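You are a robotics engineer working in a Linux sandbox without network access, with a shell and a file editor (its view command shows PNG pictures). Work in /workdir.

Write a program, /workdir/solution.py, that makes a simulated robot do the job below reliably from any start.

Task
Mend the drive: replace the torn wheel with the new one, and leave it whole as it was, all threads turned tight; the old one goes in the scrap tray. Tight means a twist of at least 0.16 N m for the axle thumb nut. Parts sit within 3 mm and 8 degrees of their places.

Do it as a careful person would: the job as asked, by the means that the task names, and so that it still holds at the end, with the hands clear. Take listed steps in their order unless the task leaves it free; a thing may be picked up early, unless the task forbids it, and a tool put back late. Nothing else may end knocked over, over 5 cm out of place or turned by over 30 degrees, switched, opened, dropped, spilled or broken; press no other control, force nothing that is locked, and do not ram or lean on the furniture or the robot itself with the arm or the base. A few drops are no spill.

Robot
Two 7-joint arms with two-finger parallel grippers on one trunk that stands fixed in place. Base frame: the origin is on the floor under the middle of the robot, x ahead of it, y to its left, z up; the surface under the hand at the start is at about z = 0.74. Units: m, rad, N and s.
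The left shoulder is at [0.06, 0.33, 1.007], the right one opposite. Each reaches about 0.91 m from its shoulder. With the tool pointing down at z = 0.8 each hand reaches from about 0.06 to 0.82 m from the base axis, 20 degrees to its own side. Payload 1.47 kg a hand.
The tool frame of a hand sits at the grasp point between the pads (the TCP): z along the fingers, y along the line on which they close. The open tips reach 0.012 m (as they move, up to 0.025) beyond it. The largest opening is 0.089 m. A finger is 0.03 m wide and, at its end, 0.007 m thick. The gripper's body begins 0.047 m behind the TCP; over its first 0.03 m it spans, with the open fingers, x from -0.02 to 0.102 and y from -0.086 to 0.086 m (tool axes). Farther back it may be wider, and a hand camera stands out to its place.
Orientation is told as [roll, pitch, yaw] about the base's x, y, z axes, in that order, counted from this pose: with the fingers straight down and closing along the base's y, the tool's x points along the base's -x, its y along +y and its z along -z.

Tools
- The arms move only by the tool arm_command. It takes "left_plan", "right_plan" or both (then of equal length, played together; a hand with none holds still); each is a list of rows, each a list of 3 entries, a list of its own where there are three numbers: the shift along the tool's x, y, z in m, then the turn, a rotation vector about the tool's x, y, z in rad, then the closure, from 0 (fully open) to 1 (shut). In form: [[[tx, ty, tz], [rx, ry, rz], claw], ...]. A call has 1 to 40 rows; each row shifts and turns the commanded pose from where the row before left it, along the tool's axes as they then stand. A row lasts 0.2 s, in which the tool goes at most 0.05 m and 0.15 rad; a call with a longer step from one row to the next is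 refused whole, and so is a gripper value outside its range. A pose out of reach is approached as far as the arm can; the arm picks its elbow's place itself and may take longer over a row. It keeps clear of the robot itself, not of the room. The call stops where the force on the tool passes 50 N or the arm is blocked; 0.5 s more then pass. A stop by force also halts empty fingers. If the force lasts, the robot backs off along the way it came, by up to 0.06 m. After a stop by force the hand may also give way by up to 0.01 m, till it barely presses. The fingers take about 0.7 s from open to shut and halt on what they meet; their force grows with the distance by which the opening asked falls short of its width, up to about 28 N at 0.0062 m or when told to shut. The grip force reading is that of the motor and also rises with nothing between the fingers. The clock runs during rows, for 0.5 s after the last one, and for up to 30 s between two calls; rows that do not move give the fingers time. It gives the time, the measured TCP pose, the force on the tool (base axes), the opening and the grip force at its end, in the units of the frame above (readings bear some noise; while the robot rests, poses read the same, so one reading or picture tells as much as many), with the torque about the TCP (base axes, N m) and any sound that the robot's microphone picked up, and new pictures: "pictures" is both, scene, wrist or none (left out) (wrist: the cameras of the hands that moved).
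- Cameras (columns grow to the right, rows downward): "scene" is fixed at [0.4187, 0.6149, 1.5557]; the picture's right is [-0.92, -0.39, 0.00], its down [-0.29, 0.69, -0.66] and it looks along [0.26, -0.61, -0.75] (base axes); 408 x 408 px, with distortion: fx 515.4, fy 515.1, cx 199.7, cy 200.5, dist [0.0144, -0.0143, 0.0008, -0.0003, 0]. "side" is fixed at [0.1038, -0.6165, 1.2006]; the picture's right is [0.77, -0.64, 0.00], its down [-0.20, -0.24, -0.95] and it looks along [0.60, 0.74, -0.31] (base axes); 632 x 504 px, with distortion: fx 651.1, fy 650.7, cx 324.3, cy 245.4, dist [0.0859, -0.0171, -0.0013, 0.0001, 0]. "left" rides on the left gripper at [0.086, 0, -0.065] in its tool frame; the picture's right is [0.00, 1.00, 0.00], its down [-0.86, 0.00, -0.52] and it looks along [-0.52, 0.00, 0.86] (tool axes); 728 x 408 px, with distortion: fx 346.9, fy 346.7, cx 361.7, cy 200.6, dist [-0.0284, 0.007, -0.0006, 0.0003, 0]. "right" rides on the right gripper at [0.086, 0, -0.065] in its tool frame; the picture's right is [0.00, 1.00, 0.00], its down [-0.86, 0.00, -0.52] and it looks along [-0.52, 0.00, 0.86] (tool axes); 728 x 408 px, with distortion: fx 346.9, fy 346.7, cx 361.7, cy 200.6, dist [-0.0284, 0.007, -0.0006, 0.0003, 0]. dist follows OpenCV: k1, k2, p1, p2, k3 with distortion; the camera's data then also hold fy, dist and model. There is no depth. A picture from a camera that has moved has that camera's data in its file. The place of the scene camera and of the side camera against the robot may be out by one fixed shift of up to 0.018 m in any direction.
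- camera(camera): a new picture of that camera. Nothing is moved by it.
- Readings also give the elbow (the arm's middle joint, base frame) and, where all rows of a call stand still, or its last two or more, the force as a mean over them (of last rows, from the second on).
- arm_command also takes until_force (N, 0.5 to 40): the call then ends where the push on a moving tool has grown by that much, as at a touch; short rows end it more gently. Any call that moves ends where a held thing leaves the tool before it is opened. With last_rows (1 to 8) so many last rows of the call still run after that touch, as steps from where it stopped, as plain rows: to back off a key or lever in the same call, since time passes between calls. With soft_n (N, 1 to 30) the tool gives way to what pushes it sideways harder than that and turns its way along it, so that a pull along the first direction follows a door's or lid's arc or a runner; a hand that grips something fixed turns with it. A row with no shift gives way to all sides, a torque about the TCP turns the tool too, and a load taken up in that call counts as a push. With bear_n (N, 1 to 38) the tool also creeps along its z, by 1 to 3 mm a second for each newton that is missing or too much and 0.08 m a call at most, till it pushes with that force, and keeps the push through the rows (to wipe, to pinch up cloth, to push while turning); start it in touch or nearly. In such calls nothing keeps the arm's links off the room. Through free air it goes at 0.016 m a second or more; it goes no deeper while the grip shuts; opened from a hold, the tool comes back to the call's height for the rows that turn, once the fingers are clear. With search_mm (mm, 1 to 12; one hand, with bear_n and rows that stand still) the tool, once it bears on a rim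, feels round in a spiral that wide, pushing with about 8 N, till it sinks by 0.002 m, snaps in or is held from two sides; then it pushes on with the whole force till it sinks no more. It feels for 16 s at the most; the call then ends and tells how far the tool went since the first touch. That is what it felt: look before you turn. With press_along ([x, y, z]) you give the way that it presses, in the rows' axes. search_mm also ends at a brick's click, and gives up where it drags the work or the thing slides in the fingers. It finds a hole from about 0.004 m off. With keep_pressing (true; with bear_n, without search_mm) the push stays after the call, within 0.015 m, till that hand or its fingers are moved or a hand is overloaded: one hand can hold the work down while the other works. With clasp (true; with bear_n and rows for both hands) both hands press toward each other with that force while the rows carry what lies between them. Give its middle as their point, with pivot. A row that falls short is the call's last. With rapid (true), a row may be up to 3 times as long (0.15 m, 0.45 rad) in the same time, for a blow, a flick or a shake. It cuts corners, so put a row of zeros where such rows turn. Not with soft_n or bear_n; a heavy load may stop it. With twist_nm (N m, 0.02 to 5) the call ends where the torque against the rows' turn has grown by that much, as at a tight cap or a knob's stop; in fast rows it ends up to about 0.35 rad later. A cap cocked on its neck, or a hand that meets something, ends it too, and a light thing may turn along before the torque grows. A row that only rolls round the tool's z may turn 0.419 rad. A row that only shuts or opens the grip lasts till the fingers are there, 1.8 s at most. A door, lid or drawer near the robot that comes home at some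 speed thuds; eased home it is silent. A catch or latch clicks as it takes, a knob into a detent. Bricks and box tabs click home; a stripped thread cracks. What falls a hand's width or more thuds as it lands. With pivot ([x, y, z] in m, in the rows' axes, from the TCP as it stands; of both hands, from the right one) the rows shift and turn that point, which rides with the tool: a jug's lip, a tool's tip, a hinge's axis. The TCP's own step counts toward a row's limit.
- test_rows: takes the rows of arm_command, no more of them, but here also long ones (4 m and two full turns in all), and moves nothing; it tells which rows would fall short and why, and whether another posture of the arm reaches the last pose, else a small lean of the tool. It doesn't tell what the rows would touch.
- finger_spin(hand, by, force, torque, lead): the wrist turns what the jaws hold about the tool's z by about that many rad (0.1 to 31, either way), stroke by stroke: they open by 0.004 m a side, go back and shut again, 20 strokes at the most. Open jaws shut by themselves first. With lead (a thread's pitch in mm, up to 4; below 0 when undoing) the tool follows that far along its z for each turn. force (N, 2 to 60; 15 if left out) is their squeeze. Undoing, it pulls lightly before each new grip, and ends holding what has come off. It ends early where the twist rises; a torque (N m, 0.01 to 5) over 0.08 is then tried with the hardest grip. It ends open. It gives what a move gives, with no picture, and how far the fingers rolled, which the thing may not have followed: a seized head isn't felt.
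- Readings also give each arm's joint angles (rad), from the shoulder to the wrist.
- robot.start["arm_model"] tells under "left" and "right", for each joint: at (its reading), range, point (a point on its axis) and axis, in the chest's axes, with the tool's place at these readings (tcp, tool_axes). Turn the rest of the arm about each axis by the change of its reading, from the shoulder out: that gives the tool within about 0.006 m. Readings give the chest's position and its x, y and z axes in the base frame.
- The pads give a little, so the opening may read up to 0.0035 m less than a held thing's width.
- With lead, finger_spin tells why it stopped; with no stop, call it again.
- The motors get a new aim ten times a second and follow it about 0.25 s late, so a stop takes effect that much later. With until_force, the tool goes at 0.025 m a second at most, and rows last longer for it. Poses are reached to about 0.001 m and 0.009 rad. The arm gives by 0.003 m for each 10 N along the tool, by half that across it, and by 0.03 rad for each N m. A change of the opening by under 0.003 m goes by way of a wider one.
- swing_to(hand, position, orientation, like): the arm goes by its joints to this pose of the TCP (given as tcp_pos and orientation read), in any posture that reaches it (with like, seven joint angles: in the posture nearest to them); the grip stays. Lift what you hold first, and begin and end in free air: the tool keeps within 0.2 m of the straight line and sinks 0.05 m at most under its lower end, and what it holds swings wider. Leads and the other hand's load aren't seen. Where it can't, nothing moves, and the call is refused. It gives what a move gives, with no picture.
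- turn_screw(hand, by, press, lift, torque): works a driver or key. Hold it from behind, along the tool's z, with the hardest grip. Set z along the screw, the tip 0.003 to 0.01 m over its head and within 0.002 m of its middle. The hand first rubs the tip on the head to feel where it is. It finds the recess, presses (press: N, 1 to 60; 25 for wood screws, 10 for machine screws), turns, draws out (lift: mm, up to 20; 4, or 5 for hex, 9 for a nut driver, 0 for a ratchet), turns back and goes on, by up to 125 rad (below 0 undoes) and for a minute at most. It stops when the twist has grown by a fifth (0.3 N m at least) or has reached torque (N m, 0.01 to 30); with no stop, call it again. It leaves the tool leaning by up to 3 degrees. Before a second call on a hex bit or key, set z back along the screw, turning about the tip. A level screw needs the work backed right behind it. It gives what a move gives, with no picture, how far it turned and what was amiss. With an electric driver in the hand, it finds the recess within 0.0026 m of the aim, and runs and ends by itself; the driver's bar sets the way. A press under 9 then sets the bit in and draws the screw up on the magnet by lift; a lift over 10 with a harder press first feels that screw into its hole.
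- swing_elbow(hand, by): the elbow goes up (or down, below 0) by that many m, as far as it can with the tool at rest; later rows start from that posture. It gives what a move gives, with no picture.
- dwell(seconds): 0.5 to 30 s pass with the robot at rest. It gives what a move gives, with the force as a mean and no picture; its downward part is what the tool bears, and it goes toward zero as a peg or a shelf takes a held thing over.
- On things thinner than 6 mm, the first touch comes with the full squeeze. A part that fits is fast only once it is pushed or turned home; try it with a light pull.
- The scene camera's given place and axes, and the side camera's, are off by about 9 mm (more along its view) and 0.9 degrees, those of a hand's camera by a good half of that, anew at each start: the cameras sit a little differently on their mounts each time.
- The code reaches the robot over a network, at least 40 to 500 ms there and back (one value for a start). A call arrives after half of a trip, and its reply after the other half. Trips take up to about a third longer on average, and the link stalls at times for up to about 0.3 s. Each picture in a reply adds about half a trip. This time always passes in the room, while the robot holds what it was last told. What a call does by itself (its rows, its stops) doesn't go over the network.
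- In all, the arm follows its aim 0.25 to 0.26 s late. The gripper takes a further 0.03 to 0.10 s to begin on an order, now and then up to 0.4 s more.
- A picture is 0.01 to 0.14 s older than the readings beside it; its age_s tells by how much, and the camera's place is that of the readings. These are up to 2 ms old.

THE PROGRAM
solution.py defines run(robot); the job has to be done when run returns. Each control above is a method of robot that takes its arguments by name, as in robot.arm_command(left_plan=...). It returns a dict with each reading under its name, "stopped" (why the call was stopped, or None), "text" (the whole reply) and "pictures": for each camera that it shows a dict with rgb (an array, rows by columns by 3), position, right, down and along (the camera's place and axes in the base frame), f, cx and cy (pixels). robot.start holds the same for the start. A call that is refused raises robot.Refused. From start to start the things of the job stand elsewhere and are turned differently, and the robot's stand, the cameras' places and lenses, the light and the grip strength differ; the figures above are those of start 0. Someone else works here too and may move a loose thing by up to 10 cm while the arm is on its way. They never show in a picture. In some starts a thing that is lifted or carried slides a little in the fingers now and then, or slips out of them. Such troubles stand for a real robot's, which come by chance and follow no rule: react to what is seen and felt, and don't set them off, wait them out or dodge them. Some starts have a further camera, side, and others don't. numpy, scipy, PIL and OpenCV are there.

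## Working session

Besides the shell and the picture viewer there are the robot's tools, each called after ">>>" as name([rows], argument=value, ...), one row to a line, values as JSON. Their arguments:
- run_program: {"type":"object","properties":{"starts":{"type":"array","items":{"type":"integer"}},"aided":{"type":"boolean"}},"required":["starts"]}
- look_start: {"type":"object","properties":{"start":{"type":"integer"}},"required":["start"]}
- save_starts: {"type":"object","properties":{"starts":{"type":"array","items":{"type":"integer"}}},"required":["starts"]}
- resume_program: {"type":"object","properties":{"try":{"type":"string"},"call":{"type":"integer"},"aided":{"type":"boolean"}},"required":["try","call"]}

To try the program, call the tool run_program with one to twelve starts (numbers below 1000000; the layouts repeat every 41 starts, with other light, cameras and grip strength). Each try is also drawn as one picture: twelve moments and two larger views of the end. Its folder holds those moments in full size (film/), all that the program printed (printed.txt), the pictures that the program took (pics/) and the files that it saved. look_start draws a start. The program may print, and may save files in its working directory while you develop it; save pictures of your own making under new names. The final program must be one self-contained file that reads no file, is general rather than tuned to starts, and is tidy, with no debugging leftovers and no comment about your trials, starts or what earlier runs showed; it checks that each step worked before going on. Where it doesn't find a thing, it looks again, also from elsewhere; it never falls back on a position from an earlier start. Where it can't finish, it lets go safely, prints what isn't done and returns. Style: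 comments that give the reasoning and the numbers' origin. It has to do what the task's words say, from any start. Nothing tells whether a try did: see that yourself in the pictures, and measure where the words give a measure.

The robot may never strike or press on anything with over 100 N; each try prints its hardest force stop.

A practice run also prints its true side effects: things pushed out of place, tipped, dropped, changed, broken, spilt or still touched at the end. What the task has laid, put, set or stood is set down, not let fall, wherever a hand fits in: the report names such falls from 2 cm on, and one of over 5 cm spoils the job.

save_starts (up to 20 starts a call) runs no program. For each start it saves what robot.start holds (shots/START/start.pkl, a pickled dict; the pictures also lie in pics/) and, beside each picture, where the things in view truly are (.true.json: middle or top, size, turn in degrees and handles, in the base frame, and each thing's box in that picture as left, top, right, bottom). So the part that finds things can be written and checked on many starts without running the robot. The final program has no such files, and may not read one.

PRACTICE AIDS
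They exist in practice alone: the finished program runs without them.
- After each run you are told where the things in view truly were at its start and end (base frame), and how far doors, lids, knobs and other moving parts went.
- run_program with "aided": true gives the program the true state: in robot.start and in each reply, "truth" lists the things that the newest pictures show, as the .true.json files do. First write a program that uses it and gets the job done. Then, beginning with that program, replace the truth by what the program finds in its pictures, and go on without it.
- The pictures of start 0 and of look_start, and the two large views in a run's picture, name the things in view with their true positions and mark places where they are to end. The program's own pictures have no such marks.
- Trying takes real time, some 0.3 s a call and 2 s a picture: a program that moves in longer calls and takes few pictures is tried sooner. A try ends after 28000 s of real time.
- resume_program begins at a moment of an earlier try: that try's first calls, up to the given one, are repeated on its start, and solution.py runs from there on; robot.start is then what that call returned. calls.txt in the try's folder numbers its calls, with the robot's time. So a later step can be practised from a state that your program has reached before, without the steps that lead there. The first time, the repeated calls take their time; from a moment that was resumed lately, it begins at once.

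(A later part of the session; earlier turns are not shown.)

```bash
cd /workdir/dev; wc -l *.py; cat build.sh; cat head.py p1_motion.py
```

```text
    58 devtail.py
    18 e1.py
    24 e2.py
    61 e3.py
    60 e4.py
    18 e5.py
    55 e6.py
    28 e7.py
     7 ed.py
     7 head.py
    57 lib.py
   262 p1_motion.py
   106 p2_view.py
   328 p3_model.py
   116 p3_model_old.py
   518 p4_job.py
     9 pv.py
    26 rec.py
    15 summ.py
    29 t1.py
    28 t10.py
    21 t11.py
    19 t12.py
    30 t13.py
    41 t2.py
    24 t3.py
    15 t4.py
    13 t5.py
     6 t6.py
    20 t7.py
    16 t8.py
     9 t9.py
    18 util.py
  2062 total
#!/bin/sh
cd /workdir/dev
if [ "$1" = dev ]; then cat head.py p1_motion.py p2_view.py p3_model.py p4_job.py devtail.py > ../solution.py
else cat head.py p1_motion.py p2_view.py p3_model.py p4_job.py > ../solution.py; fi
python3 -c "import ast;ast.parse(open('/workdir/solution.py').read())" && wc -l ../solution.py
import itertools

import cv2
import numpy as np
from scipy.optimize import least_squares
from scipy.spatial.transform import Rotation

UP = np.array([0.0, 0.0, 1.0])
TOOL_DOWN = np.diag([-1.0, 1.0, -1.0])   # the tool's axes at orientation [0, 0, 0]

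# The arm, from robot.start["arm_model"]: upper arm 0.298 m and forearm 0.351 m, of which 2 mm
# stay unused so that the elbow is never quite straight; the last axis stands 0.076 m out from
# the wrist, and the TCP lies 0.247 m along it.
WRIST_REACH, WRIST_OFFSET, WRIST_TO_TCP = 0.647, 0.076, 0.247
# The last joint ends where the camera points back at the shoulder. "Twist" is the hand's turn
# from there; 0.5 rad at both ends allows for the joint's dead zone and the elbow's swing.
TWIST_MIN, TWIST_MAX = 0.5, 2 * np.pi - 0.5
OPENING_MAX = 0.089
CRUISE = 0.92   # at this height of the TCP a held wheel passes 0.018 m over the nut


class Trouble(Exception):
    """A step did not work and cannot be mended where it was noticed."""


class Setback(Trouble):
    """A try failed and another may work; `lost` is a part that has to be found again first."""

    def __init__(self, message, lost=None):
        super().__init__(message)
        self.lost = lost


def vec(xy, z):
    return np.array([xy[0], xy[1], z], float)


def wrap(angle, period=2 * np.pi):
    return (angle + period / 2) % period - period / 2


def apart(a, b):
    """The level distance between two places."""
    return float(np.hypot(a[0] - b[0], a[1] - b[1]))


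def turn(rotvec):
    return Rotation.from_rotvec(rotvec).as_matrix()


def lean_of(axis):
    """The shortest rotation vector that takes the vertical to this axis."""
    side = np.cross(UP, axis)
    return side * np.arctan2(np.linalg.norm(side), axis[2]) / max(np.linalg.norm(side), 1e-9)


def tip_length(opening):
    """How far the fingertips reach beyond the TCP; they swing on arcs (felt on the table)."""
    return np.interp(opening, [0.0, 0.03, 0.046, 0.055, 0.07, 0.089],
                     [0.025, 0.025, 0.0236, 0.0221, 0.0189, 0.0126])


class Pose:
    """A place, a turn about the vertical and a lean (a level rotation vector) after that turn."""

    def __init__(self, p, yaw=0.0, lean=(0.0, 0.0, 0.0)):
        self.p, self.yaw, self.lean = np.array(p, float), float(yaw), np.array(lean, float)
        self.R = turn(self.lean) @ turn(UP * self.yaw)

    @staticmethod
    def of(p, R):
        lean = lean_of(R[:, 2])
        flat = turn(-lean) @ R
        return Pose(p, np.arctan2(flat[1, 0], flat[0, 0]), lean)

    def __matmul__(self, other):
        return Pose.of(self.p + self.R @ other.p, self.R @ other.R)

    def inverse(self):
        return Pose.of(-self.R.T @ self.p, self.R.T)

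    def place(self, points):
        return points @ self.R.T + self.p

    def moved(self, shift):
        return Pose(self.p + shift, self.yaw, self.lean)

    def at_height(self, z):
        return Pose(vec(self.p, z), self.yaw, self.lean)

    @property
    def own_lean(self):
        return turn(-UP * self.yaw) @ self.lean

    @property
    def tilt(self):
        return float(np.linalg.norm(self.lean))


class Hand:
    """One arm. Its poses have z up along the tool's back, so that Pose(p) points straight down."""

    def __init__(self, robot, side):
        self.robot, self.side = robot, side
        self.sign = 1.0 if side == "left" else -1.0
        start = robot.start
        self.shoulder = (np.array(start["chest position"]) + np.array(start["chest axes"]).T
                         @ np.array(start["arm_model"][side]["point"][0]))
        self.reply = start
        self.closure = 0.0
        self.mount = np.zeros(6)   # the camera's shift and turn on its mount, in its own axes
        self.part, self.hold = None, None   # what it holds, and that part's pose in the hand
        self.home = self.posed([0.50, self.sign * 0.50, 1.0], 0.8)

    def read(self, name):
        return self.reply[f"{self.side}_{name}"]

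    @property
    def opening(self):
        return self.read("gripper_width")

    @property
    def pose(self):
        return Pose.of(self.read("tcp_pos"),
                       Rotation.from_euler("xyz", self.read("orientation")).as_matrix())

    @property
    def part_pose(self):
        return self.pose @ self.hold

    def bringing(self, goal, height):
        """The hand's pose that has the held part at the goal, with its foot at this height."""
        return goal.at_height(height) @ self.hold.inverse()

    def bearing(self, p):
        return np.arctan2(p[1] - self.shoulder[1], p[0] - self.shoulder[0])

    def twist_of(self, pose):
        return (self.sign * (pose.yaw - self.bearing(pose.p))) % (2 * np.pi)

    @property
    def twist(self):
        """Near the last joint's end only its reading tells on which side of it the hand is."""
        joint = self.read("joint angles")[6] + np.pi
        return joint + wrap(self.twist_of(self.pose) - joint)

    def posed(self, p, twist, outward=0.0):
        """The pose at p with this twist, the fingers leaning away from the shoulder."""
        bearing = self.bearing(p)
        return Pose(p, bearing + self.sign * twist,
                    outward * np.array([np.sin(bearing), -np.cos(bearing), 0.0]))

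    def spare_reach(self, pose):
        axis = pose.R[:, 2]
        flange = pose.p + WRIST_TO_TCP * axis - self.shoulder
        along = flange @ axis
        across = np.linalg.norm(flange - along * axis)
        return WRIST_REACH - np.hypot(along, across - WRIST_OFFSET)

    def reaches(self, pose):
        return self.spare_reach(pose) >= 0 and TWIST_MIN <= self.twist_of(pose) <= TWIST_MAX

    def over(self, pose, height=CRUISE):
        """The pose lifted to a height, and drawn toward the shoulder if the reach demands it."""
        pose = pose.at_height(max(height, pose.p[2]))
        back = vec(self.shoulder - pose.p, 0.0) / apart(self.shoulder, pose.p)
        while self.spare_reach(pose) < 0.002:
            pose = pose.moved(0.002 * back)
        return pose

    def command(self, rows, **options):
        """Plays rows in calls of 40; returns why they were stopped, or None."""
        for first in range(0, len(rows), 40):
            self.reply = self.robot.arm_command(**{f"{self.side}_plan": rows[first:first + 40]},
                                                **options)
            if self.reply["stopped"]:
                break
        # The opening reads up to 0.0035 m less than a held part's width.
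        if self.part and self.opening < self.part.grip_width - 0.006:
            part, self.part = self.part, None
            raise Setback(f"the {part.name} slipped out of the fingers", part)
        return self.reply["stopped"]

    def rows_through(self, goals, step):
        """Rows from the measured pose through the goals, never across the last joint's end."""
        last, twist, rows = self.pose, self.twist, []
        for goal in goals:
            origin, goal_twist = last, self.twist_of(goal)
            if abs(wrap(goal_twist - twist)) < 0.2:
                goal_twist = twist + wrap(goal_twist - twist)
            swing = (abs(goal_twist - twist) + np.linalg.norm(goal.own_lean - origin.own_lean)
                     + 1.5 * abs(wrap(self.bearing(goal.p) - self.bearing(origin.p))))
            count = int(np.ceil(max(np.linalg.norm(goal.p - origin.p) / step, swing / 0.14, 1)))
            for s in np.arange(1, count + 1) / count:
                p = origin.p + s * (goal.p - origin.p)
                yaw = self.bearing(p) + self.sign * (twist + s * (goal_twist - twist))
                # The lean turns with the hand, so that a part held aslant stays level.
                lean = origin.own_lean + s * (goal.own_lean - origin.own_lean)
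                nxt = Pose(p, yaw, turn(UP * yaw) @ lean)
                axes = last.R @ TOOL_DOWN
                rotvec = Rotation.from_matrix(axes.T @ nxt.R @ TOOL_DOWN).as_rotvec()
                rows.append([(axes.T @ (nxt.p - last.p)).tolist(), rotvec.tolist(), self.closure])
                last = nxt
            twist = goal_twist
        return rows

    def still_rows(self, count):
        return [[[0.0, 0.0, 0.0], [0.0, 0.0, 0.0], self.closure]] * count

    def move(self, *goals, step=0.03):
        """A move through free air; the rows of rest at its end let the arm come to a stand."""
        stopped = self.command(self.rows_through(goals, step) + self.still_rows(2))
        if stopped or np.linalg.norm(self.pose.p - goals[-1].p) > 0.015:
            raise Setback(f"the {self.side} arm did not get through ({stopped or 'it fell short'})")

    def feel(self, goal, force):
        """A slow move that ends at a touch; tells whether there was one."""
        return bool(self.command(self.rows_through([goal], 0.004), until_force=force))

    def settle(self, goal):
        """Moves there and takes out the millimetre or so that the arm leaves."""
        for _ in range(2):
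            miss = self.pose.inverse() @ goal
            if np.linalg.norm(miss.p) > 0.001 or max(miss.tilt, abs(miss.yaw)) > 0.012:
                self.move(goal, step=0.01)

    def rise(self):
        if self.pose.p[2] < CRUISE - 0.01:
            self.move(self.over(self.pose), step=0.02)

    def travel(self, goal):
        """Goes to a pose by way of the cruising height."""
        if abs(self.read("joint angles")[2]) > 1.5:
            self.retire()
        if apart(self.pose.p, goal.p) > 0.005 or abs(wrap(self.pose.yaw - goal.yaw)) > 0.1:
            self.rise()
            if goal.p[2] < CRUISE:
                self.move(self.over(goal))
        self.move(goal, step=0.03 if goal.p[2] >= CRUISE else 0.02)

    def retire(self):
        """Goes out of the other arm's way, and into a posture far from the joints' ends.

        Rows near the trunk can leave the upper arm rolled over, which later costs reach."""
        self.rise()
        if self.pose.p[2] < self.home.p[2] - 0.02:
            self.move(self.home)
        posture = [-self.sign * self.bearing(self.home.p), 0.3, 0.0, 1.7, 0.0, 1.15,
                   self.twist_of(self.home) - np.pi]
        if np.abs(np.array(self.read("joint angles")) - posture).max() > 0.7:
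            try:
                self.reply = self.robot.swing_to(hand=self.side, position=self.home.p.tolist(),
                                                 orientation=[0.0, 0.0, self.home.yaw], like=posture)
            except self.robot.Refused:
                pass
        if apart(self.pose.p, self.home.p) > 0.02:
            self.move(self.home)

    def set_opening(self, opening):
        """Sets the opening that the next rows ask for."""
        self.closure = float(np.clip(1 - opening / OPENING_MAX, 0, 1))

    def work_fingers(self, opening):
        self.set_opening(opening)
        self.command(self.still_rows(2))

    def look(self):
        self.command(self.still_rows(1), pictures="wrist")
        return View(self.reply["pictures"][self.side], self)
```

```bash
cd /workdir/dev; cat p2_view.py p3_model.py
```

```text
def ramp(value, low, high):
    return np.clip((value - low) / (high - low), 0, 1)


def sample(image, pixels):
    """The image's values at an array of (column, row) places; 0 outside the picture."""
    flat = pixels.reshape(-1, 2).astype(np.float32)
    rows = np.resize(flat, (len(flat) // 1024 + 1, 1024, 2))   # remap takes short rows only
    values = cv2.remap(image, rows, None, cv2.INTER_LINEAR).reshape(-1, *image.shape[2:])
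    return values[:len(flat)].reshape(*pixels.shape[:-1], *image.shape[2:])


def colour_maps(rgb):
    """How much each pixel looks like each paint (0 to 1), and the picture with its cast removed.

    The green mat fills most of every picture, so it serves as the reference: the channels are
    scaled till it has its usual colour. Hues (degrees) are then about 3 for the nut, 20 for
    the torn wheel, 48 for the tray, 130 for the mat and 220 for the disc."""
    def hsv(image):
        return cv2.split(cv2.cvtColor(cv2.GaussianBlur(image, (0, 0), 0.8) / 255, cv2.COLOR_RGB2HSV))

    def hue_near(middle, sure, limit):
        return 1 - ramp(np.abs(wrap(hue - middle, 360)), sure, limit)

    hue, sat, value = hsv(rgb)
    mat = (hue > 80) & (hue < 170) & (sat > 0.14) & (value > 0.15)
    if mat.mean() > 0.03:
        rgb = rgb * (np.float32([76, 102, 80]) / np.median(rgb[mat], axis=0))
        hue, sat, value = hsv(rgb)
    lit = ramp(value, 0.05, 0.10)
    maps = {"green": hue_near(132, 32, 45) * ramp(sat, 0.11, 0.18) * lit,
            "red": hue_near(0, 9, 14) * ramp(sat, 0.35, 0.50) * lit,
            "brown": hue_near(23, 11, 16) * ramp(sat, 0.22, 0.35) * lit,
            "yellow": hue_near(48, 9, 14) * ramp(sat, 0.50, 0.65) * ramp(value, 0.2, 0.3),
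            "blue": hue_near(222, 18, 28) * ramp(sat, 0.35, 0.50) * lit,
            "grey": (1 - ramp(sat, 0.13, 0.20)) * ramp(value, 0.12, 0.18)}
    return maps, rgb


class View:
    """One picture with its camera; a hand's camera is corrected by that hand's mount."""

    def __init__(self, picture, hand=None):
        self.colour, self.rgb = colour_maps(picture["rgb"].astype(np.float32))
        self.size = np.array(self.rgb.shape[1::-1])
        self.given_place = np.array(picture["position"], float)
        axes = np.array([picture["right"], picture["down"], picture["along"]], float).T
        self.given_axes = Rotation.from_matrix(axes).as_matrix()
        self.focal = np.array([picture["f"], picture.get("fy", picture["f"])])
        self.centre = np.array([picture["cx"], picture["cy"]])
        self.dist = np.array(picture.get("dist", np.zeros(5)), float)
        self.hand = hand
        self.hand_pose, self.opening = (hand.pose, hand.opening) if hand else (None, None)
        self.set_mount(hand.mount if hand else np.zeros(6))
        self.unhidden = np.ones(self.rgb.shape[:2], np.float32)
        for box in finger_boxes(self.opening) if hand else ():
            corners = self.hand_pose.place(np.array(list(itertools.product(*zip(*box)))))
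            cv2.fillConvexPoly(self.unhidden, cv2.convexHull(np.int32(self.project(corners))), 0.0)
        if hand and hand.part:
            self.unhidden *= 1 - self.colour[hand.part.colour]

    def set_mount(self, mount):
        self.eye = self.given_place + self.given_axes @ mount[:3]
        self.axes = self.given_axes @ turn(mount[3:])

    def project(self, points):
        q = (points - self.eye) @ self.axes
        depth = np.maximum(q[..., 2], 1e-3)
        # Far outside the picture the lens formula folds back, so such points are held there.
        x, y = np.clip(q[..., 0] / depth, -1.6, 1.6), np.clip(q[..., 1] / depth, -1.6, 1.6)
        k1, k2, p1, p2, k3 = self.dist
        r2 = x * x + y * y
        radial = 1 + r2 * (k1 + r2 * (k2 + r2 * k3))
        u = x * radial + 2 * p1 * x * y + p2 * (r2 + 2 * x * x)
        v = y * radial + p1 * (r2 + 2 * y * y) + 2 * p2 * x * y
        return np.stack([u, v], -1) * self.focal + self.centre

    def paint(self, colour, points):
        return sample(self.colour[colour], self.project(points))

    def sees(self, points):
        """Which points lie in the picture and not behind this hand's fingers."""
        pixels = self.project(points)
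        seen = np.all((pixels > 3) & (pixels < self.size - 4), axis=-1)
        if self.hand:
            into_hand = self.hand_pose.inverse()
            eye = into_hand.place(self.eye)
            ray = into_hand.place(points) - eye
            ray[np.abs(ray) < 1e-9] = 1e-9
            for low, high in finger_boxes(self.opening):
                a, b = (low - eye) / ray, (high - eye) / ray
                enter, leave = np.minimum(a, b).max(-1), np.maximum(a, b).min(-1)
                seen &= (enter > leave) | (enter > 0.99) | (leave < 0)
        return seen


def finger_boxes(opening):
    """Two boxes round each finger, in the hand's axes: the 7 mm blade and the thicker root."""
    tip, inner = -tip_length(opening), opening / 2
    boxes = []
    for thickness, z in ((0.008, tip - 0.001), (0.022, tip + 0.017)):
        boxes.append((np.array([-0.016, inner, z]), np.array([0.016, inner + thickness, 0.06])))
        boxes.append((np.array([-0.016, -inner - thickness, z]), np.array([0.016, -inner, 0.06])))
    return boxes


def circle(radius, z, count, phase=0.0):
    """Points on a level circle, with the unit vectors along it and outward from it."""
    angle = phase + np.arange(count) * 2 * np.pi / count
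    out = np.c_[np.cos(angle), np.sin(angle), np.zeros(count)]
    return radius * out + z * UP, np.cross(UP, out), out


def polygon(sides, apothem, z, offsets):
    """Like circle(), for points at these offsets from the middle of each side of a polygon."""
    middles, along, out = circle(apothem, z, sides)
    return (np.concatenate([middles + offset * along for offset in offsets]),
            np.tile(along, (len(offsets), 1)), np.tile(out, (len(offsets), 1)))


class Marks:
    """Spots on a part, in its own axes, at which a picture shows an edge.

    Each has the direction of its edge and a direction across it that points off the part. A
    mark with a half width is the middle of a narrow face, and both edges of that face count."""

    def __init__(self, points, along, across, half=0.0):
        self.points, self.along, self.across = points, along, across
        self.half = np.broadcast_to(half, len(points))

    def __getitem__(self, which):
        return Marks(self.points[which], self.along[which], self.across[which], self.half[which])

    def __add__(self, other):
        return Marks(*(np.concatenate([getattr(self, name), getattr(other, name)])
                       for name in ("points", "along", "across", "half")))


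def radii_along(points, eye, low, high):
    """How near to and far from the z axis the sight lines pass between two heights.

    Lines that do not pass between these heights get no range (near > far)."""
    ray = eye - points
    rise = np.where(np.abs(ray[:, 2]) < 1e-9, 1e-9, ray[:, 2])
    a, b = np.sort(np.clip((np.array([[low], [high]]) - points[:, 2]) / rise, 0, 1), axis=0)
    closest = -np.sum(points[:, :2] * ray[:, :2], 1) / np.maximum(np.sum(ray[:, :2] ** 2, 1), 1e-12)
    near, first, last = (np.linalg.norm(points[:, :2] + s[:, None] * ray[:, :2], axis=1)
                         for s in (np.clip(closest, a, b), a, b))
    passes = b - a > 1e-3
    return np.where(passes, near, np.inf), np.where(passes, np.maximum(first, last), 0.0)


class Block:
    """A thing of one colour with upright sides. Like every part, its origin is its foot's middle.

    `rings` describe it for a coarse search: (colour, height, inner radius, outer radius)."""
    period = None   # the turn after which it looks the same, if its turn matters

    def __init__(self, name, colour, radius, height, outline, waist=0.0):
        self.name, self.colour, self.radius, self.height = name, colour, radius, height
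        self.outline, self.waist = outline, waist   # the full width begins at the waist

    def marks(self, eye):
        """The outline as seen from the eye: the upper face's far edge, the foot's near edge."""
        top, along, out = self.outline
        facing = np.sum(out * (eye - top), 1) > 0
        return Marks(top - np.outer(facing, (self.height - self.waist) * UP), along, out)

    def hides(self, points, eye):
        return radii_along(points, eye, self.waist, self.height)[0] < self.radius + 0.001


class Puck(Block):
    """The nut or the disc."""

    def __init__(self, name, colour, radius, height, waist):
        super().__init__(name, colour, radius, height, circle(radius, height, 48), waist)
        # The fingertips end 2 mm over the foot, so that the puck lands before they do.
        self.grip_width, self.tips_at = 2 * radius, 0.002
        self.rings = [(colour, height, 0.007, radius), (colour, waist, 0.0, radius),
                      ("not " + colour, height / 2, radius + 0.008, radius + 0.016)]


class Tray(Block):
    period = np.pi / 2
    rings = [("yellow", 0.025, 0.0, 0.084), ("yellow", 0.0, 0.0, 0.084),
             ("not yellow", 0.012, 0.125, 0.14)]

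    def __init__(self):
        super().__init__("scrap tray", "yellow", 0.12, 0.025,
                         polygon(4, 0.085, 0.025, np.linspace(-0.065, 0.065, 12)))

    def hides(self, points, eye):
        return np.zeros(len(points), bool)


class Wheel:
    """A rim with 18 lugs, 6 sunken spokes, and a hub whose hexagonal bore has a flat at each."""
    radius, height, period, grip_width = 0.058, 0.034, np.pi / 3, 0.031
    hub_radius, rim_radius, spoke_top = 0.0158, 0.0523, 0.021
    tips_at = spoke_top + 0.002   # a finger is too wide to go between two spokes at the hub

    def __init__(self, name, colour, ground):
        self.name, self.colour = name, colour
        self.rings = [(colour, self.height, 0.0503, 0.0543), (colour, self.height, 0.010, 0.015),
                      (ground, self.height / 2, 0.072, 0.082)]
        lugs, along, out = circle(0.056, self.height, 18, np.radians(10))
        self.upper = (Marks(*circle(self.rim_radius, self.height, 36, np.radians(5)), 0.0014)
                      + Marks(lugs, out, along, 0.001))
        self.hub = Marks(*circle(self.hub_radius, self.height, 24))
        flats, along, out = polygon(6, 0.00865, self.height, (-0.002, 0.002))
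        self.hub += Marks(flats, along, -out)
        self.spokes = Marks(*(np.concatenate(column) for column in zip(*(
            (points, out, along) for points, along, out in
            (circle(r, self.spoke_top, 6) for r in np.linspace(0.021, 0.047, 6))))), 0.0015)

    def marks(self, eye):
        return self.upper + self.hub + self.spokes[~self.hides(self.spokes.points, eye)]

    def hides(self, points, eye):
        near, far = radii_along(points, eye, 0.0, self.height)
        return (near < self.hub_radius + 0.002) | ((near < self.radius) & (far > 0.049))


NUT = Puck("nut", "red", 0.0157, 0.016, 0.0047)
DISC = Puck("disc", "blue", 0.0229, 0.012, 0.0005)
OLD_WHEEL = Wheel("torn wheel", "brown", "not brown")
NEW_WHEEL = Wheel("new wheel", "grey", "green")   # the card and the wall are grey as well
TRAY = Tray()

# The height of each part's foot when it is home on the axle, and the drive's look from afar.
TABLE = 0.740
SEAT = {OLD_WHEEL: 0.792, NEW_WHEEL: 0.792, DISC: 0.826, NUT: 0.838}
DRIVE_RINGS = [("red", 0.016, 0.005, 0.016), ("blue", 0.0, 0.017, 0.023), ("brown", -0.012, 0.050, 0.055)]

# How far a part may be from a guess: shifts along (m) and turns about (rad) its x, y and z.
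RESTING = (0.005, 0.005, 0.0002, 0.003, 0.003, 0.05)
ON_AXLE = (0.0003, 0.0003, 0.006, 0.01, 0.01, 0.05)
HELD = (0.003, 0.003, 0.004, 0.01, 0.01, 0.05)
GOOD_FIT = 0.55   # a right pose fits to 0.7 and more, a wrong one to 0.4 at most


def visible_marks(view, part, pose, others=()):
    """The part's marks that neither the fingers nor the other (part, pose) pairs hide."""
    marks = part.marks(pose.inverse().place(view.eye))
    points = pose.place(marks.points)
    seen = view.sees(points)
    for other, where in others:
        back = where.inverse()
        seen &= ~other.hides(back.place(points), back.place(view.eye))
    return marks[seen]


def edge_geometry(view, pose, marks):
    """The marks' pixels, their unit normals off the part, and their half widths in pixels."""
    step = 1e-4
    pixels = view.project(pose.place(marks.points))
    along = view.project(pose.place(marks.points + step * marks.along)) - pixels
    across = (view.project(pose.place(marks.points + step * marks.across)) - pixels) / step
    normals = np.c_[along[:, 1], -along[:, 0]] / np.maximum(np.hypot(*along.T), 1e-9)[:, None]
    scale = np.sum(normals * across, 1)
    return pixels, normals * np.where(scale < 0, -1, 1)[:, None], marks.half * np.abs(scale)


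def find_edges(view, part, pose, marks, reach):
    """Looks across each mark, `reach` pixels each way, for the edge that belongs to it.

    Returns the edges' pixels, the normals and how clear each edge is (0 to 1)."""
    pixels, normals, half = edge_geometry(view, pose, marks)
    half = np.where(half > 0, np.maximum(half, 1.2), 0.0)   # blur widens the narrowest faces
    shifts = np.arange(-reach, reach + 0.01, 0.5)
    along = np.c_[-normals[:, 1], normals[:, 0]][:, None]

    def profile(image, offset):
        spots = pixels[:, None] + (shifts + np.reshape(offset, (-1, 1)))[..., None] * normals[:, None]
        return sum(sample(image, spots + k * along) for k in (-1.5, 0, 1.5)) / 3

    outer, inner = (profile(view.rgb, side * half + side) - profile(view.rgb, side * half - side)
                    for side in (1, -1))
    strength = np.sqrt(np.linalg.norm(outer, axis=-1) * np.linalg.norm(inner, axis=-1))
    paint = view.colour[part.colour]
    if isinstance(part, Block):
        belongs = profile(paint, -3.0) * (1 - profile(paint, 3.0))
    else:
        belongs = 0.3 + 0.7 * profile(paint, np.where(half > 0, 0.0, -2.0))
        # A narrow face differs from both its sides in the same way; a wide slope does not.
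        belongs *= np.where((half[:, None] > 0) & (np.sum(outer * inner, -1) < 0), 0.25, 1.0)
    peak = np.zeros(strength.shape, bool)
    peak[:, 1:-1] = (strength[:, 1:-1] >= strength[:, :-2]) & (strength[:, 1:-1] > strength[:, 2:])
    # Grain makes slopes of about 4 grey levels, a real edge 15 and more.
    clear = peak * belongs * ramp(strength, 4, 16)
    best = np.argmax(clear * np.sqrt(strength) * np.exp(-0.5 * (shifts / reach) ** 2), axis=1)
    rows, best = np.arange(len(pixels)), np.clip(best, 1, len(shifts) - 2)
    before, at, after = (strength[rows, best + k] for k in (-1, 0, 1))
    fine = np.clip(0.25 * (after - before) / np.maximum(2 * at - before - after, 1e-6), -0.25, 0.25)
    return pixels + (shifts[best] + fine)[:, None] * normals, normals, clear[rows, best]


def match(views, scene_of, spread, reaches, others=()):
    """Adjusts some numbers till the scene that they describe lies on the pictures' edges.

    scene_of(numbers) gives (part, pose) pairs from the lowest up, and `spread` tells how far
    each number may be expected to go. Returns the numbers and the share of the visible marks
    that ended within 1.2 pixels of a clear edge."""
    spread = np.array(spread, float)
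    x = np.zeros(len(spread))
    for reach in reaches:
        scene, found = scene_of(x * spread), []
        for view in views:
            for index, (part, pose) in enumerate(scene):
                marks = visible_marks(view, part, pose, [*scene[index + 1:], *others])
                if len(marks.points):
                    found.append((view, index, marks, *find_edges(view, part, pose, marks, reach)))
        if sum(len(marks.points) for _, _, marks, *_ in found) < 10:
            return x * spread, 0.0
        clear = np.concatenate([entry[-1] for entry in found])

        def gaps(x):
            scene = scene_of(x * spread)
            return np.concatenate([
                np.sum((view.project(scene[index][1].place(marks.points)) - pixels) * normals, 1)
                for view, index, marks, pixels, normals, _ in found])

        # Reweighted least squares: an edge that is off by many times reach / 5 hardly counts.
        for softness in (reach / 2, reach / 3, reach / 5, reach / 5):
            gap = gaps(x)
            slopes = np.stack([(gaps(x + 0.01 * e) - gap) / 0.01 for e in np.eye(len(x))], 1)
            weighted = slopes.T * clear / (1 + (gap / softness) ** 2)
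            x = x - np.linalg.solve(weighted @ slopes + np.eye(len(x)), weighted @ gap + x)
    return x * spread, float(np.mean(clear * (np.abs(gaps(x)) < 1.2)))


def best_turn(views, part, pose, others=()):
    """The pose turned about its own axis to where the pictures show most of the part's edges."""
    def support(candidate):
        total = 0.0
        for view in views:
            marks = visible_marks(view, part, candidate, others)
            if len(marks.points):
                total += find_edges(view, part, candidate, marks, 3)[2].sum()
        return total

    turns = np.arange(-part.period / 2, part.period / 2, np.radians(2))
    return max((pose @ Pose(np.zeros(3), angle) for angle in turns), key=support)


def fit(views, part, guess, spread, others=()):
    """The part's pose near the guess, and how well it fits (see match).

    `spread` is for the shifts along and turns about the guess's own axes."""
    def scene_of(numbers):
        return [(part, guess @ Pose.of(numbers[:3], turn(numbers[3:])))]

    numbers, share = match(views, scene_of, spread, (10, 5, 3, 2.5), others)
    return scene_of(numbers)[0][1], share


def ring_search(view, rings, foot, centre, half):
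    """Up to three places in a square about the centre at which the rings of colour show.

    The best comes first. A true place scores 0.5 to 1, and less only where much is hidden."""
    step = 0.001 if half < 0.1 else 0.002
    margin = int(max(ring[3] for ring in rings) / step) + 1
    cells = np.arange(-int(half / step) - margin, int(half / step) + margin + 1) * step
    grid = np.stack([*np.meshgrid(cells, cells), np.zeros((len(cells),) * 2)], -1) + vec(centre, foot)
    radii = np.hypot(*np.mgrid[-margin:margin + 1, -margin:margin + 1]) * step
    score = np.ones(grid.shape[:2], np.float32)
    for colour, height, inner, outer in rings:
        kernel = ((radii >= inner) & (radii <= outer)).astype(np.float32)
        kernel /= kernel.sum()
        pixels = view.project(grid + height * UP)
        seen = sample(view.unhidden, pixels)
        paint = sample(view.colour[colour.removeprefix("not ")], pixels)
        paint = 1 - paint if colour.startswith("not ") else paint
        # What is hidden does not count against a ring as long as most of it is seen.
        share = cv2.filter2D(paint * seen, -1, kernel) / np.maximum(cv2.filter2D(seen, -1, kernel), 0.6)
        score *= np.clip(share, 0, 1)
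    score, grid = (a[margin:-margin, margin:-margin] for a in (cv2.GaussianBlur(score, (0, 0), 0.7), grid))
    places = []
    while len(places) < 3 and score.max() > 0.2:
        places.append(grid[np.unravel_index(np.argmax(score), score.shape)])
        score[np.linalg.norm(grid - places[-1], axis=-1) < 0.03] = 0
    return places


def spot(view, part, foot, centre, half, others=()):
    """The pose of a part that stands at the height `foot` in a square about the centre, or None."""
    for place in ring_search(view, part.rings, foot, centre, half):
        pose = Pose(place)
        if isinstance(part, Wheel):
            pose, _ = fit([view], part, pose, [*RESTING[:5], 1e-5], others)
        if part.period:
            pose = best_turn([view], part, pose, others)
        pose, share = fit([view], part, pose, RESTING, others)
        if share > GOOD_FIT:
            return pose
    return None


def calibrate(views, axle, known):
    """Finds how a hand's camera sits on its mount from several views of the untouched drive.

    `axle` is the axle's place and the turn of its hexagon; unless `known`, it is found too.
    Returns the mount, the axle and how well the drive fits."""
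    def apply(numbers):
        for view in views:
            view.set_mount(numbers[:6])
        return Pose(axle.p + vec(numbers[6:8], 0.0), axle.yaw + numbers[8])

    # First by the nut's middle alone, as edges are only found from a few pixels off.
    spread = np.array([0.006] * 3 + [0.01] * 3 + ([1e-4, 1e-4, 0.005] if known else [0.02, 0.02, 0.05]))
    apply(np.zeros(9))
    middles = [(view, view.project(place + NUT.height * UP)) for view in views
               for place in ring_search(view, DRIVE_RINGS, SEAT[NUT], axle.p, 0.06)[:1]]

    def misses(numbers):
        top = vec(apply(numbers).p, SEAT[NUT] + NUT.height)
        return np.concatenate([*((view.project(top) - middle) / 2 for view, middle in middles),
                               numbers / spread])

    rough = least_squares(misses, np.zeros(9), loss="soft_l1", x_scale=spread).x
    if not known:
        wheel = apply(rough).at_height(SEAT[OLD_WHEEL])
        over = [(part, wheel.at_height(SEAT[part])) for part in (DISC, NUT)]
        rough[8] = best_turn(views, OLD_WHEEL, wheel, over).yaw - axle.yaw

    def scene_of(numbers):
        middle = apply(rough + numbers)
        return [(part, middle.at_height(SEAT[part])) for part in (OLD_WHEEL, DISC, NUT)]

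    numbers, share = match(views, scene_of, spread, (8, 5, 3, 2.5))
    return (rough + numbers)[:6], apply(rough + numbers), share
```

```bash
cd /workdir/dev; sed -n 1,420p p4_job.py
```

```text
STUD_TOP = 0.852
NUT_START = SEAT[NUT] + 0.008   # the nut sinks this far onto the stud before its thread takes
PITCH = 1.25                    # mm
TIGHTEN_TO = 0.26               # N m: the 0.16 asked, and four times the torque reading's noise
TRAY_FLOOR = TABLE + 0.004
FINGER_GAP = 0.016              # how much wider than a part the fingers open for it
MAT_MIDDLE, MAT_HALF = (0.6, 0.0), 0.56

# Where the drive is to lie in the hand's axes, and the twist, for the camera's calibration:
# from all round and from near and far, so that the mount's shift and turn can be told apart.
CALIBRATION_VIEWS = [((0.0, 0.0, -0.085), 0.6), ((0.03, 0.055, -0.10), 1.3),
                     ((-0.03, -0.05, -0.07), 2.2), ((0.0, 0.0, -0.05), 3.3),
                     ((0.01, 0.0, -0.15), 1.7)]
# Poses (x, y to the hand's own side, twist) from which the hands' cameras cover the mat.
LOOKOUTS = [(0.46, 0.04, 0.6), (0.52, 0.28, 0.6), (0.62, 0.10, 1.4), (0.54, 0.10, 3.3),
            (0.60, 0.30, 4.6)]


def grip_in_part(part, yaw, lean):
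    """The hand's pose in a part's axes when it grips it, leaning about the closing line."""
    pose = Pose(np.zeros(3), yaw, lean * np.array([np.sin(yaw), -np.cos(yaw), 0.0]))
    tips = part.tips_at + 0.015 * abs(np.sin(lean))   # a leaning finger's corner dips
    return pose.moved(tips * UP + tip_length(part.grip_width) * pose.R[:, 2])


def hand_outline(opening):
    """Points on the underside of the fingers, the gripper's body and the camera's stalk."""
    def slab(xs, ys, z):
        return np.array(list(itertools.product(xs, ys, [z])))

    tip, half, width = -tip_length(opening), opening / 2, (-0.015, 0.0, 0.015)
    return np.concatenate([slab(width, (-half - 0.008, -half, half, half + 0.008), tip),
                           slab(width, (-half - 0.022, half + 0.022), tip + 0.017),
                           slab(width, (-half - 0.04, half + 0.04), 0.025),
                           slab(np.linspace(-0.035, 0.035, 5), np.linspace(-0.088, 0.088, 11), 0.047),
                           slab(np.linspace(-0.11, -0.05, 5), (-0.03, -0.01, 0.01, 0.03), 0.047)])


class Job:
    """What is known of the scene, and the steps of the repair."""

    def __init__(self, robot):
        self.robot = robot
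        self.hands = [Hand(robot, "left"), Hand(robot, "right")]   # later: nearest to the drive first
        self.active = None
        self.axle = None   # its place, and the turn of its hexagon
        self.at = {}       # where each part was last seen

    def use(self, hand):
        """Only one hand at a time is over the work."""
        if self.active not in (None, hand):
            self.active.retire()
        self.active = hand
        return hand

    # Finding things

    def lookouts(self, first):
        """Pictures of the mat from one pose after another; a hand with a load looks alone."""
        hands = [first] if first.part else sorted(self.hands, key=lambda hand: hand is not first)
        for poses in (LOOKOUTS[:2], LOOKOUTS[2:]):
            for hand, (x, y, twist) in itertools.product(hands, poses):
                if not hand.part:
                    hand.set_opening(OPENING_MAX)
                self.use(hand).travel(hand.posed([x, hand.sign * y, 1.0], twist))
                yield hand.look()

    def find_drive(self):
        """A rough place is enough here; the hands' cameras give a better one than the fixed ones."""
        pictures, sides = self.robot.start["pictures"], {hand.side: hand for hand in self.hands}
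        views = [View(pictures[name], sides.get(name))
                 for name in sorted(pictures, key=lambda name: name not in sides)]
        for hand in self.hands:
            hand.retire()
        for view in itertools.chain(views, self.lookouts(self.hands[0])):
            for place in ring_search(view, DRIVE_RINGS, SEAT[NUT], MAT_MIDDLE, MAT_HALF):
                return place
        raise Trouble("no drive with a torn wheel is in sight")

    def calibration_views(self, hand):
        self.use(hand)
        nut = vec(self.axle.p, SEAT[NUT] + NUT.height / 2)
        for offset, twist in CALIBRATION_VIEWS:
            poses = (hand.posed(nut, twist, outward) for outward in np.arange(0.0, 0.5, 0.05))
            for pose in (pose.moved(-pose.R @ offset) for pose in poses):
                if hand.spare_reach(pose) > 0.01:
                    hand.move(pose)
                    yield hand.look()
                    break

    def measure_drive(self):
        """Calibrates both hands' cameras on the drive, and measures the axle with the nearer one."""
        self.axle = Pose(self.find_drive())
        self.hands.sort(key=lambda hand: apart(hand.shoulder, self.axle.p))
        for hand in self.hands:
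            views = []
            for _ in range(2):
                views += self.calibration_views(hand)
                hand.mount, axle, share = calibrate(views, self.axle, hand is not self.hands[0])
                if hand is self.hands[0]:
                    self.axle = axle
                if share > GOOD_FIT:
                    break
            else:
                raise Trouble(f"the {hand.side} camera does not show the drive as it should be")
        self.at = {part: self.axle.at_height(SEAT[part]) for part in (OLD_WHEEL, DISC, NUT)}

    def over_axle(self, pose):
        return apart(pose.p, self.axle.p) < 0.012

    def on_axle(self, part):
        return self.over_axle(self.at[part])

    def in_tray(self, part):
        inside = self.at[TRAY].inverse().place(self.at[part].p)
        return np.abs(inside[:2]).max() < 0.084 - part.radius

    def covering(self, part, hand):
        """The other parts that may stand between a hand's camera and this one."""
        others = [(other, pose) for other, pose in self.at.items()
                  if other not in (part, hand.part)
                  and not (part in self.at and self.on_axle(part) and pose.p[2] < self.at[part].p[2])]
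        return others + ([(hand.part, hand.part_pose)] if hand.part not in (None, part) else [])

    def recognise(self, view, part, centre, half):
        """Looks for a part on the axle, on the table and in the tray; notes it if it is there."""
        others = self.covering(part, view.hand)
        known = self.at.get(part)
        pose = None
        if known is not None:
            on_axle = self.on_axle(part)
            guess = Pose(vec(self.axle.p, known.p[2]), known.yaw) if on_axle else known
            pose, share = fit([view], part, guess, ON_AXLE if on_axle else RESTING, others)
            if share < GOOD_FIT:
                pose = None
        for foot in (TABLE, TRAY_FLOOR)[:1 if part is TRAY else 2]:
            pose = pose or spot(view, part, foot, centre, half, others)
        if pose:
            self.at[part] = pose
        return pose is not None

    def search(self, part):
        """Looks for a part from where the hand is, then from all round."""
        hand = self.active
        if not hand.part:
            hand.work_fingers(OPENING_MAX)
        for view in itertools.chain([hand.look()], self.lookouts(hand)):
            if self.recognise(view, part, MAT_MIDDLE, MAT_HALF):
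                return
        raise Trouble(f"the {part.name} is nowhere to be seen")

    def confirm(self, hand, part, within):
        """Measures a part anew from close by; it must be where it was believed to be."""
        before = self.at[part]
        if not self.recognise(hand.look(), part, before.p, 0.14):
            raise Setback(f"the {part.name} is not where it was", part)
        if apart(self.at[part].p, before.p) > within:
            raise Setback(f"the {part.name} has moved")

    def measure_hold(self, hand):
        """Measures how the part lies in the fingers, in which it may have slid."""
        view, part, best = hand.look(), hand.part, (None, 0.0)
        for drop in (0.0, 0.004, 0.008, -0.004, 0.012):
            found = fit([view], part, hand.part_pose.moved(-drop * UP), HELD)
            best = max(best, found, key=lambda entry: entry[1])
            if best[1] > 0.7:
                break
        if best[1] > GOOD_FIT - 0.1:
            hand.hold = hand.pose.inverse() @ best[0]

    # Choosing poses

    def posts(self, but):
        """Everything near the table as upright cylinders: rows of x, y, radius and top."""
        rows = [[*self.axle.p[:2], 0.085, TABLE + 0.012], [*self.axle.p[:2], 0.035, SEAT[OLD_WHEEL]],
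                [*self.axle.p[:2], 0.012, STUD_TOP]]
        for part, pose in self.at.items():
            if part is TRAY:
                rows += [[x, y, 0.012, z] for x, y, z in pose.place(TRAY.outline[0])]
            elif part is not but:
                rows.append([*pose.p[:2], part.radius, pose.p[2] + part.height])
        return np.array(rows)

    def clearance(self, points, but):
        posts = self.posts(but)
        beside = np.linalg.norm(points[:, None, :2] - posts[:, :2], axis=-1) - posts[:, 2]
        return np.maximum(beside, points[:, None, 2] - posts[:, 3]).min()

    def best_pose(self, hand, part, poses):
        """Of these poses for gripping or setting down a part the easiest one, or None."""
        best, lowest = None, np.inf
        outline = hand_outline(part.grip_width + FINGER_GAP)
        for pose in poses:
            at_axle = self.over_axle(pose)
            # On the axle a part has to go straight up till it is off the stud.
            lift = STUD_TOP + 0.003 - SEAT[part] if at_axle else 0.03
            spare = hand.spare_reach(pose.moved(lift * UP))
            twist = hand.twist_of(pose)
            # A card stands 0.2 m behind the axle; back there the camera must not point away.
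            toward_card = pose.p[0] > self.axle.p[0] + 0.06 and np.cos(twist) < 0
            if spare < 0 or toward_card or not hand.reaches(pose):
                continue
            room = 0.02 if at_axle else min(self.clearance(pose.place(outline), part), 0.02)
            # Upright, clear and well within reach; then the camera on the robot's side; then
            # little turning.
            cost = (8 * pose.tilt - 60 * room + 80 * max(0.012 - spare, 0.0)
                    - 0.3 * np.cos(twist) + 0.1 * abs(twist - hand.twist))
            if room > 0.001 and cost < lowest:
                best, lowest = pose, cost
        return best

    def grip_pose(self, hand, part, pose):
        """The hub has twelve flats, and the pads should meet two of them squarely."""
        leans = [0.0] if self.over_axle(pose) else np.arange(-0.5, 0.51, 0.1)
        return self.best_pose(hand, part, (pose @ grip_in_part(part, yaw, lean)
                                           for lean in leans for yaw in np.arange(12) * np.pi / 6))

    def release_pose(self, hand, part, hold, goal):
        """The hand's pose that brings a part, held like this, to the goal; or None."""
        count = 6 if part.period and self.over_axle(goal) else 18
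        back = hold.inverse()
        return self.best_pose(hand, part, (goal @ Pose(np.zeros(3), yaw) @ back
                                           for yaw in np.arange(count) * 2 * np.pi / count))

    def free_place(self, hand, part, hold, taker):
        """A place on the bare mat where the hand can set the part down and the taker get it."""
        room = part.radius + 0.035
        cells = np.array(list(itertools.product(np.arange(0.36, 0.76, 0.02),
                                                np.arange(-0.48, 0.49, 0.02), [TABLE])))
        patch = np.concatenate([circle(r, 0.0, 24)[0] for r in np.linspace(0.01, room, 5)])
        green = np.zeros((len(cells), len(patch)), bool)
        # Near the drive, for a short way; not nearer than 0.48 m to the shoulder if it can be
        # helped, since the arm is cramped there.
        order = np.argsort([apart(cell, self.axle.p) + 2 * max(0.48 - apart(cell, taker.shoulder), 0)
                            for cell in cells])
        for view in self.lookouts(hand):
            green |= view.paint("green", cells[:, None] + patch) > 0.5
            for index in order[green.all(1)[order]]:
                goal = Pose(cells[index])
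                if (apart(goal.p, self.axle.p) > 0.11 + part.radius
                        and apart(goal.p, taker.shoulder) < 0.66
                        and self.clearance(goal.place(patch), part) > 0
                        and self.release_pose(hand, part, hold, goal)):
                    return goal
        raise Trouble(f"there is no free place for the {part.name}")

    def delivers(self, hand, part, hold, goal):
        """Whether a hand can bring a part, held like this, straight to the goal."""
        if goal is None or self.over_axle(goal) and hold.tilt > 0.09:
            return False   # on the axle the hand presses along its fingers, so it has to be upright
        return self.release_pose(hand, part, hold, goal) is not None

    def next_stop(self, hand, part, hold, goal):
        """The goal, or a place on the mat from which the hand nearest to it can go on."""
        if self.delivers(hand, part, hold, goal):
            return goal
        taker = min(self.hands, key=lambda other: apart(other.shoulder, (goal or self.axle).p))
        return self.free_place(hand, part, hold, taker)

    def choose_hand(self, part, goal):
        """The hand that is to take a part next, and how the part will lie in it."""
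        grips = [(hand, self.grip_pose(hand, part, self.at[part])) for hand in self.hands]
        holds = [(hand, grip.inverse() @ self.at[part]) for hand, grip in grips if grip]
        if not holds:
            raise Trouble(f"neither hand can get at the {part.name}")
        return min(holds, key=lambda entry: entry[1].tilt
                   + (0.0 if self.delivers(entry[0], part, entry[1], goal) else 0.25))

    # Handling

    def approach(self, hand, part):
        """Brings the open fingers round a part, with a look from above and one from close by."""
        def grip_in_its_axes():
            pose = self.grip_pose(hand, part, self.at[part])
            if pose is None:
                raise Setback(f"the {hand.side} hand cannot get at the {part.name}")
            return self.at[part].inverse() @ pose

        hand.set_opening(OPENING_MAX)
        self.use(hand).travel(hand.over(self.at[part] @ grip_in_its_axes()))
        self.confirm(hand, part, 0.015)
        grip = grip_in_its_axes()
        above = (part.height - part.tips_at + 0.012) * UP
        hand.set_opening(part.grip_width + FINGER_GAP)
        hand.travel((self.at[part] @ grip).moved(above))
        self.confirm(hand, part, 0.005)
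        goal = self.at[part] @ grip
        hand.settle(goal.moved(above))
        if hand.feel(goal, 6) and hand.pose.p[2] > goal.p[2] + 0.003:
            raise Setback(f"the fingers met something on their way to the {part.name}", part)

    def take(self, hand, part):
        self.approach(hand, part)
        if part is NUT and self.on_axle(NUT):
            self.unscrew(hand)
        hand.work_fingers(0.0)
        if abs(hand.opening - part.grip_width) > 0.004:
            hand.work_fingers(part.grip_width + FINGER_GAP)
            raise Setback(f"the fingers did not close on the {part.name}", part)
        hand.part, hand.hold = part, hand.pose.inverse() @ self.at[part]
        self.lift(hand)

    def lift(self, hand):
        """Straight up and gently till the part is off the stud, then to the cruising height."""
        if self.over_axle(hand.part_pose):
            for _ in range(3):
                rise = STUD_TOP + 0.003 - hand.part_pose.p[2]
                if rise < 0.002 or not hand.feel(hand.pose.moved(rise * UP), 10):
                    break
            else:
                part = self.release(hand)
                raise Setback(f"the {part.name} sticks on the axle", part)
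        hand.rise()

    def release(self, hand):
        part = hand.part
        self.at[part], hand.part = hand.part_pose, None
        hand.work_fingers(part.grip_width + FINGER_GAP)
        hand.rise()
        return part

    def carry(self, hand, goal):
        """Carries the held part to high over the goal; returns the goal turned as the part is."""
        pose = self.release_pose(hand, hand.part, hand.hold, goal)
        if pose is None:
            raise Setback(f"the {hand.part.name} cannot be brought to its place like this")
        goal = pose @ hand.hold
        self.use(hand).travel(hand.over(pose))
        self.measure_hold(hand)
        return goal

    def set_down(self, hand, goal):
        """Lowers the held part till it is felt to stand, and lets go."""
        part, floor = hand.part, goal.p[2]
        goal = self.carry(hand, goal)
        if floor > TABLE + 0.001:
            self.confirm(hand, TRAY, 0.01)
            goal = Pose(self.at[TRAY].p, goal.yaw)
        hand.move(hand.bringing(goal, floor + 0.035), step=0.02)   # over the tray's wall
        touched = hand.feel(hand.bringing(goal, floor - 0.008), 3)
        if not touched or hand.part_pose.p[2] > floor + 0.003:
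            self.measure_hold(hand)
            if hand.part_pose.p[2] > floor + 0.005:
                raise Setback(f"the {part.name} does not come to stand there")
        self.release(hand)
        self.at[part] = self.at[part].at_height(floor)

    def slip_on(self, hand, goal):
        """Lowers the held part over the stud and down to its seat, and lets go."""
        part = hand.part
        seat = NUT_START if part is NUT else SEAT[part]
        aim = self.carry(hand, goal)
        # The hexagon has 0.06 rad of play each way, so further tries are turned by that much.
        for turned in (0.0, 0.0, 0.06, -0.06):
            goal = aim @ Pose(np.zeros(3), turned)
            hand.settle(hand.bringing(goal, STUD_TOP + 0.005))
            self.measure_hold(hand)
            hand.settle(hand.bringing(goal, STUD_TOP + 0.005))
            if self.sink(hand, goal, seat):
                break
            hand.feel(hand.pose.moved((STUD_TOP + 0.005 - hand.part_pose.p[2]) * UP), 10)
        else:
            raise Trouble(f"the {part.name} does not go onto the axle")
        if part is NUT:
            hand.part = None
            self.spin(hand, 2 * np.pi, TIGHTEN_TO)   # a turn, so that its thread holds it
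            self.at[NUT] = goal.at_height(seat)
            hand.rise()
        else:
            self.release(hand)

    def sink(self, hand, goal, seat):
        """Feels the part down the axle; tells whether it got to the seat.

        It may catch on the stud's end, the step under the stud and the hexagon's end."""
        for height in np.linspace(STUD_TOP - 0.004, seat - 0.003, 2 + int((STUD_TOP - seat) / 0.02)):
            if hand.feel(hand.bringing(goal, height), 4):
                break
        for searches in range(4):
            self.measure_hold(hand)
            if hand.part_pose.p[2] < seat + 0.0025:
                return True
            if searches < 3:
                hand.command(hand.still_rows(5), bear_n=8, search_mm=4)
                # The search can leave the tool leaning.
                hand.feel(hand.bringing(Pose(hand.part_pose.p, goal.yaw), hand.part_pose.p[2]), 10)
        return False

    def bring(self, part, goal_now, arrived):
        """Brings a part from wherever it is to a goal, till a look shows that it has arrived.

        A goal of None is any free place on the mat."""
        lost = None
        for _ in range(12):
            try:
                if lost:
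                    self.search(lost)
                    lost = None
                hand = self.active
                if hand.part:
                    stop = self.next_stop(hand, part, hand.hold, goal_now())
                elif arrived():
                    return
                else:
                    hand, hold = self.choose_hand(part, goal_now())
                    stop = self.next_stop(hand, part, hold, goal_now())
                    self.take(hand, part)
                (self.slip_on if self.over_axle(stop) else self.set_down)(hand, stop)
                hand.work_fingers(OPENING_MAX)
                self.confirm(hand, part, 0.01)
            except Setback as setback:
                print(f"Trying again: {setback}.")
                lost = setback.lost or lost
                self.active.rise()
        raise Trouble(f"the {part.name} could not be brought to its place")

    # The nut
```

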